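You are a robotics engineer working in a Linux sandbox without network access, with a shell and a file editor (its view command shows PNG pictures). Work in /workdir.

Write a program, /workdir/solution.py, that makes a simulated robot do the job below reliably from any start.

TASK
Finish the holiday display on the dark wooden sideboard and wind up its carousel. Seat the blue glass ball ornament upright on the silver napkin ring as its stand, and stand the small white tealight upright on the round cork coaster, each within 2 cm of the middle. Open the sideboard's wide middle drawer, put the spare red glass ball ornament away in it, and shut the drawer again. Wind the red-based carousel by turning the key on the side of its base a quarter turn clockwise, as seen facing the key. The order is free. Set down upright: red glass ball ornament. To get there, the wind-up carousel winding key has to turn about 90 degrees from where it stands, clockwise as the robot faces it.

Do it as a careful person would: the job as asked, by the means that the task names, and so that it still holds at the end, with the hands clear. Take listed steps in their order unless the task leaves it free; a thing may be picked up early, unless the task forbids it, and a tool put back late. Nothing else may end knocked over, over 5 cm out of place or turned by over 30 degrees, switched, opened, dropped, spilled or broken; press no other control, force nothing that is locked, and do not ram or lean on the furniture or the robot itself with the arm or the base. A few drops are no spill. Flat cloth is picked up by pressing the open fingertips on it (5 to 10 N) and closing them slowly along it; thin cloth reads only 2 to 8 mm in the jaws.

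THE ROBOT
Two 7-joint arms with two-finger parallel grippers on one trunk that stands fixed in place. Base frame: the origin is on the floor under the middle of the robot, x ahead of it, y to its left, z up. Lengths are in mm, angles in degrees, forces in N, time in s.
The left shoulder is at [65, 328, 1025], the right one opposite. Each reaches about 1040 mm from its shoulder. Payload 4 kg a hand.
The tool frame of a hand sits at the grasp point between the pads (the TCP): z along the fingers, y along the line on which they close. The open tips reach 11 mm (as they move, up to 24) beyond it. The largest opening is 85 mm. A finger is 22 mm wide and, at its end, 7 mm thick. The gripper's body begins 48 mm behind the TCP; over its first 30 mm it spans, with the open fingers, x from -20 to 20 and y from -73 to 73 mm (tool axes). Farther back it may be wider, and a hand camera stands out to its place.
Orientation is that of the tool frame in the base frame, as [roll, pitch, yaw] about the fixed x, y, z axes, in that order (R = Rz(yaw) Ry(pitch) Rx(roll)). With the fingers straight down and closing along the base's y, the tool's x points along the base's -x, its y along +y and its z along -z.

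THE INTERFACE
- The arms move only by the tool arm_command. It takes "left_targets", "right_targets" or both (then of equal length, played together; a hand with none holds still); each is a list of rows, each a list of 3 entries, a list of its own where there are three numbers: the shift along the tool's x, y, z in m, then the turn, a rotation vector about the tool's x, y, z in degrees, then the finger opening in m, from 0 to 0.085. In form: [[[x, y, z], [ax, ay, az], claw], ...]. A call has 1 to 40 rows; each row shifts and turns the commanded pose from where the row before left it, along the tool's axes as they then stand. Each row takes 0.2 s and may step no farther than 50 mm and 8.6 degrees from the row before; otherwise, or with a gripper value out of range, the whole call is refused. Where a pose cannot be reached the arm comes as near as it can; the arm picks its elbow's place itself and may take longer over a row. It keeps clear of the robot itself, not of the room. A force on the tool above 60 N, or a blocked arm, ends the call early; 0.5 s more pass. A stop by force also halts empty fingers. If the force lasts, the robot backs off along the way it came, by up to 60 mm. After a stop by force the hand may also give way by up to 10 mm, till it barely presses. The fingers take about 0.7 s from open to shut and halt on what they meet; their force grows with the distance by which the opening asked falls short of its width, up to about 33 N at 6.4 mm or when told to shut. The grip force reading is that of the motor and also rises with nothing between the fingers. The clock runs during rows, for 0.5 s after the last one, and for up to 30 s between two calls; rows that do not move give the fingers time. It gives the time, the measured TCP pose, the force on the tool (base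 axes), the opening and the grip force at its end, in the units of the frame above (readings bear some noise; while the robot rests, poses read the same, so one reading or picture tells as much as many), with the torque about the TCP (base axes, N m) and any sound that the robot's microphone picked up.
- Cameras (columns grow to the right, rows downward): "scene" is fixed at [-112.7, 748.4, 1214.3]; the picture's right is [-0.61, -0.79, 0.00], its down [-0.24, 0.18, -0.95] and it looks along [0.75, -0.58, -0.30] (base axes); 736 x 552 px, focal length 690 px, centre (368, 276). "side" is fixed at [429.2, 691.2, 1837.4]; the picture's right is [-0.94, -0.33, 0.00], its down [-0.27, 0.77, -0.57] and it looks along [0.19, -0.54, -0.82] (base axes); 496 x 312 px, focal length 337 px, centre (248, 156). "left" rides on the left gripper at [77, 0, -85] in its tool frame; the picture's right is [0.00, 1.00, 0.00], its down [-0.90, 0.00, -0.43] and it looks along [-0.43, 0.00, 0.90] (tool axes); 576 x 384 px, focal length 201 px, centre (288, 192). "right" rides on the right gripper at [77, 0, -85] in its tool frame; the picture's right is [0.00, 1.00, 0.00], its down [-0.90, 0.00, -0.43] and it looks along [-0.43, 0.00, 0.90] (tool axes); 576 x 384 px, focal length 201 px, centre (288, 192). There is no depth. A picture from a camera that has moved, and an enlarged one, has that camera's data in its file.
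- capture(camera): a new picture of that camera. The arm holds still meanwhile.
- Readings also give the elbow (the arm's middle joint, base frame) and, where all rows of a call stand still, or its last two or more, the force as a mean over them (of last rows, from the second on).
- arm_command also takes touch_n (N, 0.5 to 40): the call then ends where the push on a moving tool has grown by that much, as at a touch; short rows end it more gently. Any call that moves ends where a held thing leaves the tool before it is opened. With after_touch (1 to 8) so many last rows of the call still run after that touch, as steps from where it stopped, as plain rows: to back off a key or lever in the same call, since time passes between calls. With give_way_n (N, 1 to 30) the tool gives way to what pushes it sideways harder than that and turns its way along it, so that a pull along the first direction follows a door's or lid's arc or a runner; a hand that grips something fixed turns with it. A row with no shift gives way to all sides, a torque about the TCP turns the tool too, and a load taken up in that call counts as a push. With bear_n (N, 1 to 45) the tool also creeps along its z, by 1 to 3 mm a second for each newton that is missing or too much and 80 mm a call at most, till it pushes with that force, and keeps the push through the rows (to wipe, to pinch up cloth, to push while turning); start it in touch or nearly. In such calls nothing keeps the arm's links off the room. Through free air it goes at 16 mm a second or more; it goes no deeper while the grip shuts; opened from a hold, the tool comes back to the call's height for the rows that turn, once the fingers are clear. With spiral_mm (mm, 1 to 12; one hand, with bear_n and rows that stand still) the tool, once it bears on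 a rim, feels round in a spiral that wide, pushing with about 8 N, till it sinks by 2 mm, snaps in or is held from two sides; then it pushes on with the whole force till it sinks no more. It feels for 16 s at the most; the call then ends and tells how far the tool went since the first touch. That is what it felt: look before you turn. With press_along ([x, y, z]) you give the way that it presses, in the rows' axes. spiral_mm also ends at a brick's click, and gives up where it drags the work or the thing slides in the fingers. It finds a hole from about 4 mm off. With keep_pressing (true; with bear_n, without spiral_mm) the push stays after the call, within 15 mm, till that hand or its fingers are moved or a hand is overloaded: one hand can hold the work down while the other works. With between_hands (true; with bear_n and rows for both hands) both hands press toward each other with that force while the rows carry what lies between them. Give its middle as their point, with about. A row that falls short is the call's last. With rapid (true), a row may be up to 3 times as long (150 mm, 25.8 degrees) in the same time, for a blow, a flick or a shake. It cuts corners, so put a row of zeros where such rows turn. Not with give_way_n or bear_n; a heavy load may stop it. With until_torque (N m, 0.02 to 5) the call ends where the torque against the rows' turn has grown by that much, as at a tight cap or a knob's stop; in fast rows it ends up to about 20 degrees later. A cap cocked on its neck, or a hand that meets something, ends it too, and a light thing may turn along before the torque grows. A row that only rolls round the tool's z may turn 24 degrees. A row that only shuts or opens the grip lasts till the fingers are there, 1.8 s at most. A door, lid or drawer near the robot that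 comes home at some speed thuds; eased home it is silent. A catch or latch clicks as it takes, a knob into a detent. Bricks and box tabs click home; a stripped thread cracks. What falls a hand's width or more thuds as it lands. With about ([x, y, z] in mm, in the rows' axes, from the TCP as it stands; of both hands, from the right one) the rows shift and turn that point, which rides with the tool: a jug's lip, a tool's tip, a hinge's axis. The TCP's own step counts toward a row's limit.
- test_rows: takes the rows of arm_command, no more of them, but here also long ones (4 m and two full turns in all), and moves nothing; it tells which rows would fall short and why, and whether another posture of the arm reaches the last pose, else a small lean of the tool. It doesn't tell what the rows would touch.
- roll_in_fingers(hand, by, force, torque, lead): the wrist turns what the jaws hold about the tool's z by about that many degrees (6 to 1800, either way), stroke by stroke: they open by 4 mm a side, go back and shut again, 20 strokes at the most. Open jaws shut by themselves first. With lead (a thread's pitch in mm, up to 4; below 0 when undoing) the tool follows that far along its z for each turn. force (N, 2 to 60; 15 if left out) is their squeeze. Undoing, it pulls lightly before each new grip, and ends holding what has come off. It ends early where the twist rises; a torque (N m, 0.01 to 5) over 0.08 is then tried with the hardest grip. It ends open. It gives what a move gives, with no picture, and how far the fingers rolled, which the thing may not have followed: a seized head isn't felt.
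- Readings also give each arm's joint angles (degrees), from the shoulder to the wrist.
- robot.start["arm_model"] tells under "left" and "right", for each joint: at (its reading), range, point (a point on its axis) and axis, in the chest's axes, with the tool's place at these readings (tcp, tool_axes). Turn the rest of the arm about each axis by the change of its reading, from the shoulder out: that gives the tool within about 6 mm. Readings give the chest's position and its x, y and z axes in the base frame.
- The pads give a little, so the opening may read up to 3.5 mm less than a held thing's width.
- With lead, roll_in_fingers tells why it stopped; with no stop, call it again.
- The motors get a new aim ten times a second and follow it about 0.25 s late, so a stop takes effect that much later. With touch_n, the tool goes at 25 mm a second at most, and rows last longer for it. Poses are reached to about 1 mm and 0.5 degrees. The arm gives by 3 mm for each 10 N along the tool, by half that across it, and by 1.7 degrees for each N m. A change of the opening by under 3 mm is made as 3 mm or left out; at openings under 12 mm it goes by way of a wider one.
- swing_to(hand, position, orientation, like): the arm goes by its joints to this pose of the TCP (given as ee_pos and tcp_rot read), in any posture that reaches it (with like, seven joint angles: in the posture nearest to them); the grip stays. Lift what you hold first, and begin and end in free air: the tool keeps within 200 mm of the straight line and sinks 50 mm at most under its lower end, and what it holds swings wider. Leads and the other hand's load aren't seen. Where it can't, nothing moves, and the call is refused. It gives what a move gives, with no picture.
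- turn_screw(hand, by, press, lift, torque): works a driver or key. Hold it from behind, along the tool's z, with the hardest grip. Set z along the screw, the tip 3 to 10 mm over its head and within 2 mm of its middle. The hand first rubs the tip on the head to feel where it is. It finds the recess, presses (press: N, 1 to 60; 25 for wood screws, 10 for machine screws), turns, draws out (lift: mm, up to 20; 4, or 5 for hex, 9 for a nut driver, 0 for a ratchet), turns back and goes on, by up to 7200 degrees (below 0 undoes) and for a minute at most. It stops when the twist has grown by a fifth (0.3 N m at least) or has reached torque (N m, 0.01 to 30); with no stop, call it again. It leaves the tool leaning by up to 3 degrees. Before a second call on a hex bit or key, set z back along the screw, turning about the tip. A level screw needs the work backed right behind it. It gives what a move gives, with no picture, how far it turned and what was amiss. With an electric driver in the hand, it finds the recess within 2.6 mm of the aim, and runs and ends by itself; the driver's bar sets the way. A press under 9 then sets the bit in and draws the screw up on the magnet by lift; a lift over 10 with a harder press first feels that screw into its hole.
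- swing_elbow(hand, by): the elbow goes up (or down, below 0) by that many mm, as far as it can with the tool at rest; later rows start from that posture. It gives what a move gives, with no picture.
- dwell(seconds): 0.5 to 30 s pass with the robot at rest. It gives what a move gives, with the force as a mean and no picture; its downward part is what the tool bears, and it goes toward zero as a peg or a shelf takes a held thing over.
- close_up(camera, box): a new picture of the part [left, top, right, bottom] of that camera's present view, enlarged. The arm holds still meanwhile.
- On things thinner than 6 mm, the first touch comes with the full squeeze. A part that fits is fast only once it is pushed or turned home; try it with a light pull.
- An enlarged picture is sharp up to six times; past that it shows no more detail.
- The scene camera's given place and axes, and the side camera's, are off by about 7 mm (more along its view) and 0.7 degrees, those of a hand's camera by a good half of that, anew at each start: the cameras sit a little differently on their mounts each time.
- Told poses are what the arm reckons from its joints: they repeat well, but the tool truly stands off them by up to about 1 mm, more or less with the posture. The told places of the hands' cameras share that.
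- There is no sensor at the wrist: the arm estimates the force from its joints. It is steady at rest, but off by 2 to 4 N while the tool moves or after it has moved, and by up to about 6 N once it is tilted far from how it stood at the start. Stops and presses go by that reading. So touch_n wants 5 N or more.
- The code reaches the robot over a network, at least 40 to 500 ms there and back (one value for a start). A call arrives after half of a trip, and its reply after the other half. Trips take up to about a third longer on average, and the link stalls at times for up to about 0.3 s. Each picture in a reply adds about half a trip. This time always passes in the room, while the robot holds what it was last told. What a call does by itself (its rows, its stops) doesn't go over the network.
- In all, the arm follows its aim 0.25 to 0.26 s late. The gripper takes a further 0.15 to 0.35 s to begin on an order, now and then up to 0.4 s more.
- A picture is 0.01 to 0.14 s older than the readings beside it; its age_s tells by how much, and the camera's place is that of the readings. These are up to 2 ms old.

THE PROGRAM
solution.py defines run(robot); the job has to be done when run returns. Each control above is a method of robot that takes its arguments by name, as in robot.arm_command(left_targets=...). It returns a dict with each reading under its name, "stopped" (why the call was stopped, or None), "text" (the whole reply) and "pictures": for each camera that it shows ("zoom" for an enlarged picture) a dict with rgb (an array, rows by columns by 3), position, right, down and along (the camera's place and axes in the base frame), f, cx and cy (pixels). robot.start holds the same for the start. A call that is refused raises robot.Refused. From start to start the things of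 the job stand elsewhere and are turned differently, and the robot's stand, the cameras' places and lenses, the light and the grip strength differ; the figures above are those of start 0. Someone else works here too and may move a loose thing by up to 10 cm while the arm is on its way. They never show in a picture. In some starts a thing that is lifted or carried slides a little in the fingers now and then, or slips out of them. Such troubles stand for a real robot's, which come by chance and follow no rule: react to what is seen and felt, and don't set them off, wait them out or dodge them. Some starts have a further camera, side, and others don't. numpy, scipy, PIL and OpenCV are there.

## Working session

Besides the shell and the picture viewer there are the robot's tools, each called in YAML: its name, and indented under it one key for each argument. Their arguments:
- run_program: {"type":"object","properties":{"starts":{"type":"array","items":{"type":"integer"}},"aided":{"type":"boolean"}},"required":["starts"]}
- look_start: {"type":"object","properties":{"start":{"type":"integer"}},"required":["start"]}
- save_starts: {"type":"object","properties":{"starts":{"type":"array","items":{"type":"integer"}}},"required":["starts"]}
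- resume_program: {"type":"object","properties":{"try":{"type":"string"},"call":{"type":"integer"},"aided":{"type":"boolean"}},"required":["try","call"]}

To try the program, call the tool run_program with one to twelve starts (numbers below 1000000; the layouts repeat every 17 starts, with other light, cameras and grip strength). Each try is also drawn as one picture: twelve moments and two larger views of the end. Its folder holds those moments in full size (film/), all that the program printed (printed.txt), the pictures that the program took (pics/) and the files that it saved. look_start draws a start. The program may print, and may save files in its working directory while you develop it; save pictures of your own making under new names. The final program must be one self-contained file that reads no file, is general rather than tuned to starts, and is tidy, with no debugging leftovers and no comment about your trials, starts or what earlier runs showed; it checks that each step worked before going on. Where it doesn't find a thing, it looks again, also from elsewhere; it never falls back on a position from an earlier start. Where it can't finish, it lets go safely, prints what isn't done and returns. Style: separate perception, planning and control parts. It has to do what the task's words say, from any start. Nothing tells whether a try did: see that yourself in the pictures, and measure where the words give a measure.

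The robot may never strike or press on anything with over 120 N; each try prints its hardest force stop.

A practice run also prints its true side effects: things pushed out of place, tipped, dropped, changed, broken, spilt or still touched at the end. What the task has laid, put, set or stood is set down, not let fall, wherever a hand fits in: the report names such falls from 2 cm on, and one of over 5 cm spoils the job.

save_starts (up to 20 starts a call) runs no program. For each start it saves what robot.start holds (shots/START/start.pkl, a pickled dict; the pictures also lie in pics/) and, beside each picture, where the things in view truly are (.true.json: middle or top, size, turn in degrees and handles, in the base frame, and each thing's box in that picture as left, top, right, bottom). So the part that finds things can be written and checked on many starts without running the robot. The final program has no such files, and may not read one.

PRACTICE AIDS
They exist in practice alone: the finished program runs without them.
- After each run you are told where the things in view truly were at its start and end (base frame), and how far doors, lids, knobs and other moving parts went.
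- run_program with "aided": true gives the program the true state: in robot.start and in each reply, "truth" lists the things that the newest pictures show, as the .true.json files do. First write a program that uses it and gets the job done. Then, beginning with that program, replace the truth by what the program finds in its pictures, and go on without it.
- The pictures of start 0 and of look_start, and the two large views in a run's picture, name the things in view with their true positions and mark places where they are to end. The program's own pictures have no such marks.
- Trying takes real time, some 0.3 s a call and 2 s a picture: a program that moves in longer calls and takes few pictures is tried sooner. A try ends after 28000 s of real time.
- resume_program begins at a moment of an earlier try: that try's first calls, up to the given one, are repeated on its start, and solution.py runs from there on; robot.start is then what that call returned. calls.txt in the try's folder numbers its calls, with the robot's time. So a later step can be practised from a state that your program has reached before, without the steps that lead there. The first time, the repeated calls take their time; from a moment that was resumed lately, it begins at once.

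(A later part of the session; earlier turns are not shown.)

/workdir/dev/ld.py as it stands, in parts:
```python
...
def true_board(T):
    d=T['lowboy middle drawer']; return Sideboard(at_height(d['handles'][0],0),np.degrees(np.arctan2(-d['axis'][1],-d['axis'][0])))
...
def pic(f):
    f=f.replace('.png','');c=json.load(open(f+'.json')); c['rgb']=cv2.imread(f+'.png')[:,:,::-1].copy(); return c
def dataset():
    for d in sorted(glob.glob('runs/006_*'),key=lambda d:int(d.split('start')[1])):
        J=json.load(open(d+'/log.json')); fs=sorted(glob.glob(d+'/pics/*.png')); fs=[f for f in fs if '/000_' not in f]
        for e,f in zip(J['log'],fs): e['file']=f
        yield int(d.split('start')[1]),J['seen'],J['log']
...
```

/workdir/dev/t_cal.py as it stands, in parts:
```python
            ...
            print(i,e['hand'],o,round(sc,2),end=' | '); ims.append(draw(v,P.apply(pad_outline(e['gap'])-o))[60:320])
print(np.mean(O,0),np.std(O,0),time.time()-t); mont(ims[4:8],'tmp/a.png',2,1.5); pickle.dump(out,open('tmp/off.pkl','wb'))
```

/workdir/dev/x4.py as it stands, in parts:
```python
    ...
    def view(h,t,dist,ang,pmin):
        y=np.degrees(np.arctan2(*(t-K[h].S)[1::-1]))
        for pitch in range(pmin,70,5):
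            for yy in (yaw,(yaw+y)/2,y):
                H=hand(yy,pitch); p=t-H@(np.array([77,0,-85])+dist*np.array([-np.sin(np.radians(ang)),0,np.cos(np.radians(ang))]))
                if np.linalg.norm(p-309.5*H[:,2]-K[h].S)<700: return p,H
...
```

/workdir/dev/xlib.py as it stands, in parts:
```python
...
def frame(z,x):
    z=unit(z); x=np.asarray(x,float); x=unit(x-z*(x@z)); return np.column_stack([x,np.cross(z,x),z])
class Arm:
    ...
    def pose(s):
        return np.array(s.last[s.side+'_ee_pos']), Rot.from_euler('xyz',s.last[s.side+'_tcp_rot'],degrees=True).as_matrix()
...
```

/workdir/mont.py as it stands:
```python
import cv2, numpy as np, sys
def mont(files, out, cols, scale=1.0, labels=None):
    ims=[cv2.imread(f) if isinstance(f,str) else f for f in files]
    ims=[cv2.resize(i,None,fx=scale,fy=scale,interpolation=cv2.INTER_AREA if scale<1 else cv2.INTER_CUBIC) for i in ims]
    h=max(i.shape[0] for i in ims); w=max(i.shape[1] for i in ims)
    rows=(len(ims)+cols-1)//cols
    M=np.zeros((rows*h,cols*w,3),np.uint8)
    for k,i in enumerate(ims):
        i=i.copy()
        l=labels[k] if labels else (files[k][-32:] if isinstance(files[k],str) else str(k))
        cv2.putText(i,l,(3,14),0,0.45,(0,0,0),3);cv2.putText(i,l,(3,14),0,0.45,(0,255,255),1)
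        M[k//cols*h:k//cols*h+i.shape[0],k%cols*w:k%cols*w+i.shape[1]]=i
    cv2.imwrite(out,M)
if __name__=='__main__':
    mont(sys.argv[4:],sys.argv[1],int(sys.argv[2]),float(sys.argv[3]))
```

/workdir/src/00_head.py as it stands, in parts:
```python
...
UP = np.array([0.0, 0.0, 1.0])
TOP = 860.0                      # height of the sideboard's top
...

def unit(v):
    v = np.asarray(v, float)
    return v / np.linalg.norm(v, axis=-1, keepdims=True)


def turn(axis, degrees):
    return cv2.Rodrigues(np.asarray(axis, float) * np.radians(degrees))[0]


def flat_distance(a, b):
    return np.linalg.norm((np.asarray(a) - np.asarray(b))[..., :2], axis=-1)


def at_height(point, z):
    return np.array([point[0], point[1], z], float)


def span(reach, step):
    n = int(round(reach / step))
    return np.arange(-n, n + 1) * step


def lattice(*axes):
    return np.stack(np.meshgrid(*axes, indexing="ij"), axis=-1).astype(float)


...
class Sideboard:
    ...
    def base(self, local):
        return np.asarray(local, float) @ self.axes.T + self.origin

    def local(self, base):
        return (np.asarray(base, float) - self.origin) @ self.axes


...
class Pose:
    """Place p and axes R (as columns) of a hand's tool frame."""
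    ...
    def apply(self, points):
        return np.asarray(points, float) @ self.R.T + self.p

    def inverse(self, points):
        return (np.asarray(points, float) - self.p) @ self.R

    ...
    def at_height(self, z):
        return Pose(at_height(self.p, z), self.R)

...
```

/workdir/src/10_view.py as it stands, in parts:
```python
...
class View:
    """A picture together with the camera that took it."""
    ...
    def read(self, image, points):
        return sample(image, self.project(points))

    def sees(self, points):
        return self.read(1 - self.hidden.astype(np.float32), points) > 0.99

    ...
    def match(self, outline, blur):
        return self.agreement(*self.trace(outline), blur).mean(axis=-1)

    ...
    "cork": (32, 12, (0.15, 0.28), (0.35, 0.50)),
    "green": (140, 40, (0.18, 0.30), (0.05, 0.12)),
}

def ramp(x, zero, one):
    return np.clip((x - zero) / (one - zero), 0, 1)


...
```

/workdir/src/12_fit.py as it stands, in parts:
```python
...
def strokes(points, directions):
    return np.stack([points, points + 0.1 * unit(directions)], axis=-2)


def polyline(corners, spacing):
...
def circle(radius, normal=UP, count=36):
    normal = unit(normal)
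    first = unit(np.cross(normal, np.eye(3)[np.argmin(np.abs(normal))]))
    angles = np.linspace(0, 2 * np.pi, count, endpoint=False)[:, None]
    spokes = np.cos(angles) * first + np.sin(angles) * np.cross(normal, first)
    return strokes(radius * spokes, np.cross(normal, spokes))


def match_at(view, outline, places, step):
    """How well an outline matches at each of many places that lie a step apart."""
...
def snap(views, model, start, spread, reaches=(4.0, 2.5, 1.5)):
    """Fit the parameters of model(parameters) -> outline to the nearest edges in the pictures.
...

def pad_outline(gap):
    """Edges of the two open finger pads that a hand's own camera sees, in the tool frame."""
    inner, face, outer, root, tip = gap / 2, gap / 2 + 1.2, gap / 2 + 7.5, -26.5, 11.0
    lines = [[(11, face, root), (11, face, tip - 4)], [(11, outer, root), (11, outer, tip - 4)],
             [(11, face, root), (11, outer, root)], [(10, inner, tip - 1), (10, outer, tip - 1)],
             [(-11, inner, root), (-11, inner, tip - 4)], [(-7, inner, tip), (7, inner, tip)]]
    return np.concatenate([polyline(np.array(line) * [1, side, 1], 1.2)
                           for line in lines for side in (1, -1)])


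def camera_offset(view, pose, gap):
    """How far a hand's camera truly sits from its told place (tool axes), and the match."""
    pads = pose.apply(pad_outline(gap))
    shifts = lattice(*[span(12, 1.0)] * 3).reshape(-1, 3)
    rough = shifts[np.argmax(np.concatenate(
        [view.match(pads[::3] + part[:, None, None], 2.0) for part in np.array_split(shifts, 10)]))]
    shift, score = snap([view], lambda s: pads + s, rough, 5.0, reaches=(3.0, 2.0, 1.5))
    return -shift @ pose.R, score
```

View /workdir/tmp/a.png

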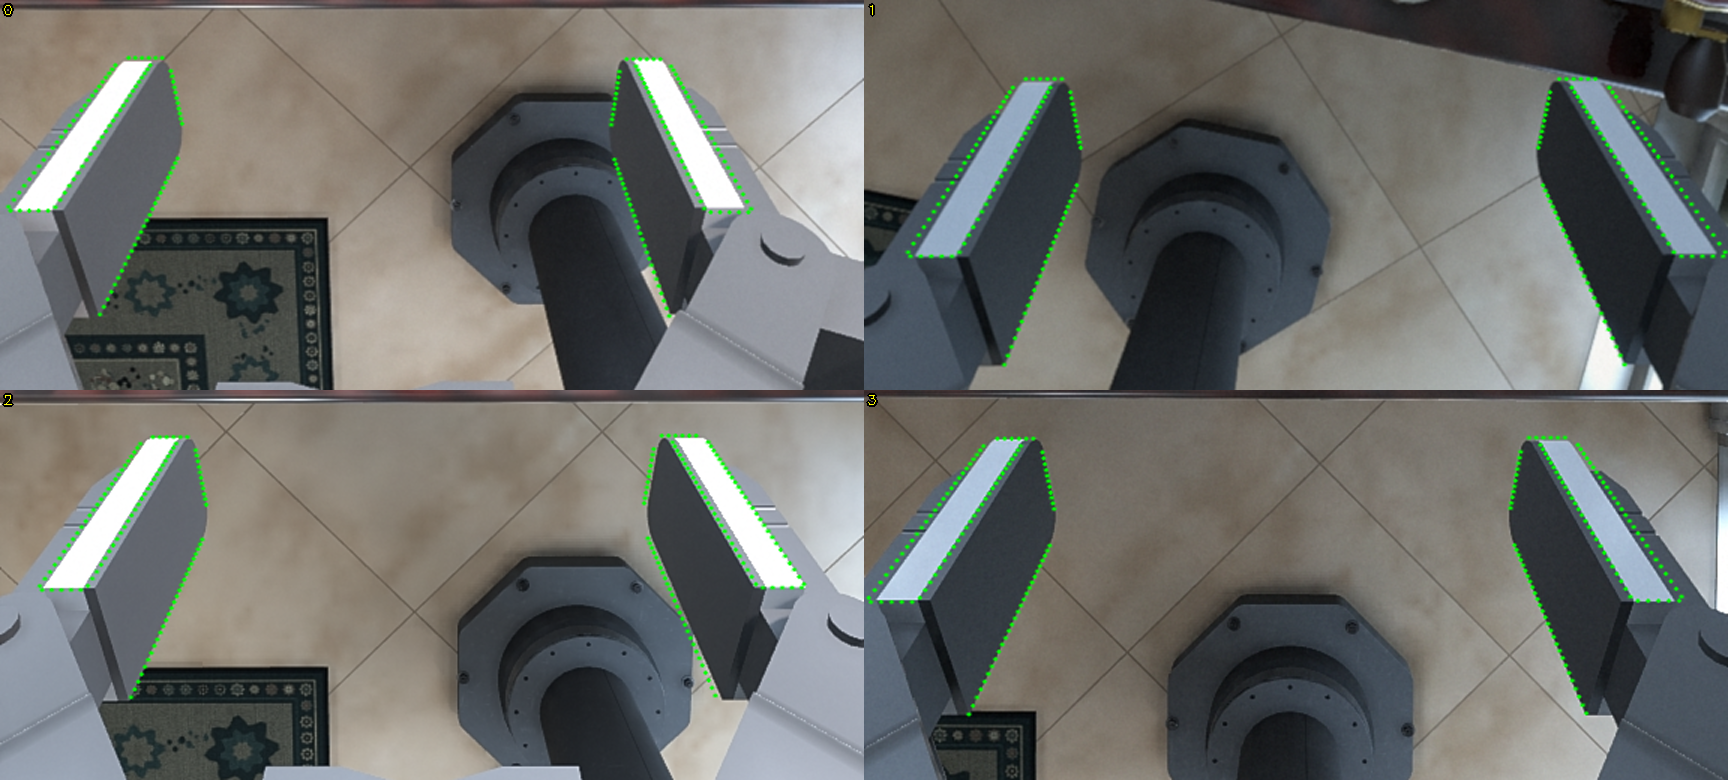

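```bash
cd /workdir; cat > dev/t_cal2.py <<'E'
from ld import *
np.set_printoptions(precision=2)
off=pickle.load(open('tmp/off.pkl','rb'))
def lines(m,gap=85.2):
    inner,face,outer=gap/2+m[:3]; root,tip,nose,low=m[3:]
    return [[(11,face,root),(11,face,tip-4)],[(11,outer,root),(11,outer,tip-4)],[(11,face,root),(11,outer,root)],[(11,inner,nose),(11,outer,nose)],[(low,inner,root),(low,inner,tip-4)],[(-7,inner,tip),(7,inner,tip)]]
def outl(m):
    P=[]
    for l,n in zip(lines(m),(24,24,8,8,24,12)):
        for s in(1,-1):
            a,b=np.array(l)*[1,s,1]; P.append(strokes(a+(np.arange(n)[:,None]+.5)/n*(b-a),b-a))
    return np.concatenate(P)
D=[(i,e['hand'],View(pic(e['file'])),Pose(*map(np.array,e['pose'])),L) for i,S,L in dataset() for e in L if e['tag']=='fingers']
m=np.array([0,1.2,6.4,-26.5,11,9.0,-11]); C=np.array([77,0,-85.])
def mod(P,m,x): return P.apply((outl(m)-C-x[:3])@turn(x[3:],1)+C)
for it in range(3):
    M=[]
    for i,h,v,P,L in D:
        x,sc=snap([v],lambda x:mod(P,x[6:],x[:6]),np.r_[off[i,h],0,0,0,m],np.r_[5,5,5,.3,.3,.3,[.3]*7],(3,2,1.5)); M.append(x[6:])
    m=np.median(M,0); print(m,np.std(M,0))
for sr in(1e-3,.1,.3):
    E=[];X=[];F=[]
    for i,h,v,P,L in D:
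        x,sc=snap([v],lambda x:mod(P,m,x),np.r_[off[i,h],0,0,0],np.r_[5,5,5,sr,sr,sr],(3,2,1.5)); X.append(np.r_[x,sc])
        for e in L:
          if e['hand']==h and e['tag'] not in('fingers','wide','wide2'):
            w=View(pic(e['file'])); Q=Pose(*map(np.array,e['pose'])); w.position+=Q.R@x[:3]; w.axes=Q.R@turn(x[3:],1)@Q.R.T@w.axes
            for t in e['truth']:
                if (t['name']==e['tag'] and 'glass' not in e['tag']) or (t['name']=='coaster' and e['tag']=='half'):
                    r,z={'t':([19],875),'s':([18.5,22.3],888),'c':([50],866)}[t['name'][0]]; o=np.concatenate([circle(k,count=72) for k in r]); c=at_height(t['centre'],z)
                    G=c+lattice(span(5,.5),span(5,.5),[0]).reshape(-1,3); g=G[match_at(w,o,G,.5).argmax()]
                    y,s2=snap([w],lambda y:o+at_height(y,z),g[:2],3); (F if t['name']=='coaster' else E).append(np.r_[y-c[:2],s2])
    print(sr,'X',np.mean(X,0),np.std(X,0),'\n tea',np.mean(E[::2],0),np.std(E[::2],0),'ring',np.mean(E[1::2],0),np.std(E[1::2],0),'far',np.mean(F,0),np.std(F,0))
E
python3 dev/t_cal2.py
```

```text
[ -0.04   1.28   6.57 -26.31  11.15   8.18 -10.87] [0.18 0.59 0.19 0.1  0.42 0.23 0.45]
[ -0.03   1.3    6.54 -26.32  11.21   8.12 -10.92] [0.09 0.63 0.07 0.08 0.18 0.1  0.22]
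[ -0.01   1.29   6.53 -26.33  11.25   8.1  -10.98] [0.08 0.63 0.07 0.08 0.16 0.1  0.2 ]
0.001 X [-0.06  0.85  0.1  -0.   -0.    0.    0.81] [2.53 2.41 2.99 0.   0.   0.   0.04] 
 tea [ 0.72 -0.05  0.66] [0.32 0.96 0.06] ring [ 0.21 -0.04  0.7 ] [0.43 0.64 0.05] far [0.5  0.51 0.7 ] [1.18 1.43 0.07]
0.1 X [-0.02  0.92  0.08 -0.03 -0.04  0.07  0.83] [2.46 2.26 3.01 0.19 0.19 0.22 0.04] 
 tea [ 0.73 -0.05  0.66] [0.46 0.94 0.06] ring [-0.02 -0.31  0.7 ] [0.3  0.41 0.05] far [0.4  0.22 0.7 ] [0.65 1.24 0.07]
0.3 X [-0.01  0.95  0.09 -0.03 -0.05  0.07  0.83] [2.45 2.25 3.02 0.19 0.21 0.24 0.04] 
 tea [ 0.72 -0.04  0.66] [0.5  0.94 0.06] ring [-0.05 -0.3   0.7 ] [0.31 0.4  0.05] far [0.37 0.23 0.7 ] [0.66 1.25 0.07]
```

```bash
cd /workdir; python3 - <<'E'
s=open('src/12_fit.py').read()
s=s[:s.index('def pad_outline')]+'''def pad_outline(gap):
    """Edges of the two open finger pads that a hand's own camera sees, in the tool frame."""
    inner, face, outer = gap / 2 + np.array([0.0, 1.3, 6.5])
    root, nose, tip = -26.3, 8.1, 11.25
    lines = [[(11, face, root), (11, face, tip - 4)], [(11, outer, root), (11, outer, tip - 4)],
             [(11, face, root), (11, outer, root)], [(11, inner, nose), (11, outer, nose)],
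             [(-11, inner, root), (-11, inner, tip - 4)], [(-7, inner, tip), (7, inner, tip)]]
    return np.concatenate([polyline(np.array(line) * [1, side, 1], 1.0)
                           for line in lines for side in (1, -1)])


def find_mount_error(view, pose, gap):
    """Shift and turn (tool axes) of a hand's camera from its told place, and the match."""
    pads, eye = pad_outline(gap), pose.inverse(view.position)
    sparse = pose.apply(pads[::4])
    shifts = lattice(*[span(13, 1.0)] * 3).reshape(-1, 3)
    scores = [view.match(sparse - (part @ pose.R.T)[:, None, None], 2.0)
              for part in np.array_split(shifts, 10)]
    rough = shifts[np.argmax(np.concatenate(scores))]
    return snap([view], lambda e: pose.apply((pads - eye - e[:3]) @ turn(e[3:], 1) + eye),
                np.r_[rough, 0, 0, 0], np.r_[5, 5, 5, 0.1, 0.1, 0.1], reaches=(3.0, 2.0, 1.5))


'''
open('src/12_fit.py','w').write(s)
s=open('src/00_head.py').read()
s=s.replace('''

def unit(v):''','''

@dataclass(frozen=True)
class Kind:
    """A loose thing. Its place is that of the middle of its rims, `level` above its foot."""
    name: str
    radius: float
    height: float
    level: float
    rims: tuple
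    colour: str
    ball: bool = False


RED = Kind("red ornament", 30.0, 65.0, 26.5, (28.7,), "red", ball=True)
BLUE = Kind("blue ornament", 30.0, 65.0, 26.5, (28.7,), "blue", ball=True)
TEALIGHT = Kind("tealight", 19.0, 17.0, 15.0, (18.8,), "white")
RING = Kind("napkin ring", 24.0, 28.0, 28.0, (18.5, 22.3), "grey")
COASTER = Kind("coaster", 50.0, 6.0, 6.0, (49.6,), "cork")
KINDS = (RED, BLUE, COASTER, RING, TEALIGHT)


def unit(v):''',1)
open('src/00_head.py','w').write(s)
s=open('src/10_view.py').read()
s=s.replace('''    "green": (140, 40, (0.18, 0.30), (0.05, 0.12)),
''','''    "white": (0, 190, (0.42, 0.32), (0.35, 0.50)),
    "grey": (0, 190, (0.55, 0.42), (0.00, 0.01)),
''')
open('src/10_view.py','w').write(s)
E
cat > src/14_things.py <<'E'
@dataclass
class Sighting:
    place: np.ndarray
    score: float


def rim_outline(kind, toward_eye, count):
    if kind.ball:
        radius = kind.rims[0]
        return circle(radius / np.sqrt(1 - radius ** 2 / (toward_eye @ toward_eye)), toward_eye, count)
    return np.concatenate([circle(radius, UP, count) for radius in kind.rims])


def looks_like(view, kind, places):
    """How well the colour and shade around each place fit a thing, from 0 to 1."""
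    def around(image, shares):
        spots = np.concatenate([circle(share * kind.radius, UP, 10)[:, 0] for share in shares])
        return view.read(image, places[..., None, :] + spots)

    colour = view.colour(kind.colour)
    fit = ramp(around(colour, (0.4, 0.7)).mean(axis=-1), 0.25, 0.65)
    if kind in (RING, TEALIGHT):
        grey = view.rgb.mean(axis=2, dtype=np.float32) + 10
        inside = around(grey, (0.25, 0.55))
        outside = around(grey, (1.3, 1.7))
        if kind is TEALIGHT:
            ratio = np.quantile(inside, 0.2, axis=-1) / (np.quantile(outside, 0.2, axis=-1) + 1)
            return fit * ramp(ratio, 0.95, 1.15)
        ratio = np.quantile(inside, 0.3, axis=-1) / (around(grey, (0.85, 1.5)).max(axis=-1) + 1)
        return fit * ramp(ratio, 0.8, 0.6)
    return fit * ramp(around(colour, (1.5, 1.7)).mean(axis=-1), 1.3, 0.3)


def sight(view, kind, near, reach):
    """Exact place of a thing that is within `reach` of a place, at that place's height."""
    step = max(0.6, reach / 10)
    places = near + lattice(span(reach, step), span(reach, step), [0]).reshape(-1, 3)
    scores = match_at(view, rim_outline(kind, view.position - near, 36), places, step)
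    rough = places[scores.argmax()]
    outline = rim_outline(kind, view.position - rough, 72)
    flat, score = snap([view], lambda xy: outline + at_height(xy, near[2]), rough[:2], 3.0)
    place = at_height(flat, near[2])
    return Sighting(place, score * float(looks_like(view, kind, place)))


def search(view, kind, places, step, most=3):
    """The likeliest sightings of a thing among a grid of places, the best first."""
    likely = looks_like(view, kind, places[::2, ::2]) * view.sees(places[::2, ::2])
    scores = np.kron(likely, np.ones((2, 2)))[:places.shape[0], :places.shape[1]]
    if kind.ball:
        scores = ndimage.gaussian_filter(scores, 8 / step)
    elif scores.any():
        worth = scores > 0
        scores[worth] *= match_at(view, rim_outline(kind, UP, 24), places[worth], step)
    peaks = (scores > 0.15) & (scores == ndimage.maximum_filter(scores, int(2 * kind.radius / step)))
    best = places[peaks][np.argsort(-scores[peaks])[:most]]
    found = [sight(view, kind, place, 9.0 if kind.ball else 3.0) for place in best]
    return sorted(found, key=lambda sighting: -sighting.score)


def find_standing_points(first, second):
    """Points on whatever stands on the top, by matching two pictures taken a little apart."""
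    def box(image):
        return cv2.blur(image, (7, 7))

    rows, columns = first.rgb.shape[:2]
    pixels = lattice(np.arange(rows) + 0.5, np.arange(columns) + 0.5)[..., ::-1]
    rays = first.rays(pixels)
    drop = (rays / np.minimum(rays[..., 2:], -0.05)).astype(np.float32)
    one, two = (cv2.GaussianBlur(np.log(v.rgb.mean(axis=2, dtype=np.float32) + 25), (0, 0), 0.7)
                for v in (first, second))
    variance = box(one * one) - box(one) ** 2
    levels = np.arange(TOP - 12, TOP + 200, 4.0)
    likeness = []
    for z in levels:
        seen = second.read(two, first.position + drop * (z - first.position[2]))
        both = box(one * seen) - box(one) * box(seen)
        likeness.append(box(2 * both / (variance + box(seen * seen) - box(seen) ** 2 + 2e-4)))
    likeness = np.array(likeness)
    best, height = likeness.max(axis=0), levels[likeness.argmax(axis=0)]
    rival = np.where(np.abs(levels[:, None, None] - height) > 20, likeness, -1).max(axis=0)
    points = first.position + drop * (height - first.position[2])[..., None]
    sure = (best > 0.8) & (1 - best < 0.5 * (1 - rival)) & (height > TOP + 18)
    sure &= first.sees(points) & second.sees(points)
    return points[ndimage.binary_erosion(sure, np.ones((5, 5)))]


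E
cat >> dev/ld.py <<'E'
def calibrated():
    for i,S,L in dataset():
        for e in L:
            v=View(pic(e['file'])); P=Pose(*map(np.array,e['pose']))
            if e['tag']=='fingers': x,sc=find_mount_error(v,P,e['gap'])
            v.position+=P.R@x[:3]; v.axes=P.R@turn(x[3:],1)@P.R.T@v.axes; e['view']=v; e['P']=P
            if 'wide' in e['tag']: v.hidden[222:]=1
        yield i,S,L
NAMES={RED:'red glass ornament',BLUE:'blue glass ornament',TEALIGHT:'tealight',RING:'sterling napkin ring',COASTER:'coaster'}
E
cat > dev/t_det.py <<'E'
from ld import *
R={};ims=[];tt=0
for i,S,L in calibrated():
    b=true_board(S); pts=[]
    for n,e in enumerate(L):
        v=e['view']; T={t['name']:t for t in e['truth']}
        if e['tag']=='wide':
            t=time.time(); pts.append(find_standing_points(v,L[n+3]['view'])); ts=time.time()-t
        if e['tag'] in('fingers','wide2'): continue
        for k in KINDS:
            tag=e['tag']
            if tag not in('wide','half'):
                if tag!=NAMES[k]: continue
                tag='close'
            G=b.base(lattice(np.arange(10,330,2),np.arange(-470,250,2),[TOP+k.level])[:,:,0])
            t=time.time(); F=search(v,k,G,2); r=R.setdefault((k.name,tag),dict(t=[],f=[0],e=[],T=[])); r['T'].append(time.time()-t)
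            c=at_height(T.get(NAMES[k],S[NAMES[k]])['centre'],TOP+k.level)
            r['f']+=[f.score for f in F if flat_distance(f.place,c)>8]
            if v.sees(c+circle(k.radius)[:,0]).all():
                g=[f for f in F if flat_distance(f.place,c)<=8]; r['t'].append(g[0].score if g else 0)
                if g: r['e'].append((g[0].place-c)[:2])
    im=np.zeros((480,1100),np.uint8); Q=b.local(np.concatenate(pts)); Q=Q[np.argsort(Q[:,2])]
    for q in Q:
        if 0<q[0]<479 and -650<q[1]<449: cv2.circle(im,(int(450-q[1]),int(480-q[0])),1,int(q[2]-TOP+50),-1)
    im=cv2.applyColorMap(im,cv2.COLORMAP_TURBO)
    for t in S.values():
        if 'size' in t:
            q=b.local(t['centre']); w,h=t['size'][0]/2,t['size'][1]/2; cv2.rectangle(im,(int(450-q[1]-w),int(480-q[0]-h)),(int(450-q[1]+w),int(480-q[0]+h)),(255,255,255))
    ims.append(im)
for k,r in sorted(R.items()): print(k,'true',np.sort(np.array(r['t'])*100)[:4].round(),round(np.median(r['t']),2),'false',np.sort(np.array(r['f'])*100)[-3:].round(),'err',np.mean(r['e'],0),np.abs(r['e']).max(0),round(np.mean(r['T']),2))
print(ts); mont(ims,'tmp/a.png',3,.5)
E
python3 dev/t_det.py
```

```text
('blue ornament', 'close') true [63. 72. 74. 75.] 0.75 false [0] err [ 1.1 -0.1] [2.8 1.2] 0.07
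('blue ornament', 'half') true [67. 68. 68. 69.] 0.75 false [0] err [ 1.2 -0.8] [2.9 3.9] 0.04
('blue ornament', 'wide') true [54. 62. 64. 65.] 0.74 false [0] err [ 1.5 -1.2] [4.8 6.3] 0.04
('coaster', 'half') true [69. 71. 71. 72.] 0.74 false [0] err [0.2 0.2] [1.7 3. ] 0.05
('coaster', 'wide') true [23. 48. 62. 64.] 0.66 false [0] err [-0.1  0.3] [1.7 3.4] 0.05
('napkin ring', 'close') true [63. 65. 66. 67.] 0.69 false [12. 12. 15.] err [-0.1 -0.3] [0.6 0.9] 0.15
('napkin ring', 'half') true [58. 58. 62. 63.] 0.66 false [34. 34. 42.] err [-0.1  0.4] [3.7 3.2] 0.23
('napkin ring', 'wide') true [59. 63. 63. 63.] 0.68 false [58. 59. 59.] err [-0.5  0.1] [3.9 2.9] 0.29
('red ornament', 'close') true [70. 73. 73. 74.] 0.74 false [0] err [0.9 0.2] [1.5 1.4] 0.07
('red ornament', 'half') true [59. 69. 69. 69.] 0.79 false [0] err [1.2 0.7] [4.1 3.5] 0.06
('red ornament', 'wide') true [ 0. 64. 66. 68.] 0.77 false [ 0. 77.] err [1.2 0.9] [3.6 6.3] 0.07
('tealight', 'close') true [53. 58. 61. 62.] 0.62 false [23. 25. 29.] err [0.5 0.1] [1.4 1.3] 0.14
('tealight', 'half') true [56. 59. 59. 61.] 0.73 false [37. 39. 40.] err [0.3 0.2] [3.  3.8] 0.15
('tealight', 'wide') true [ 0. 34. 38. 47.] 0.66 false [44. 44. 46.] err [0.2 0.4] [1.9 4.6] 0.2
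0.720747709274292
```

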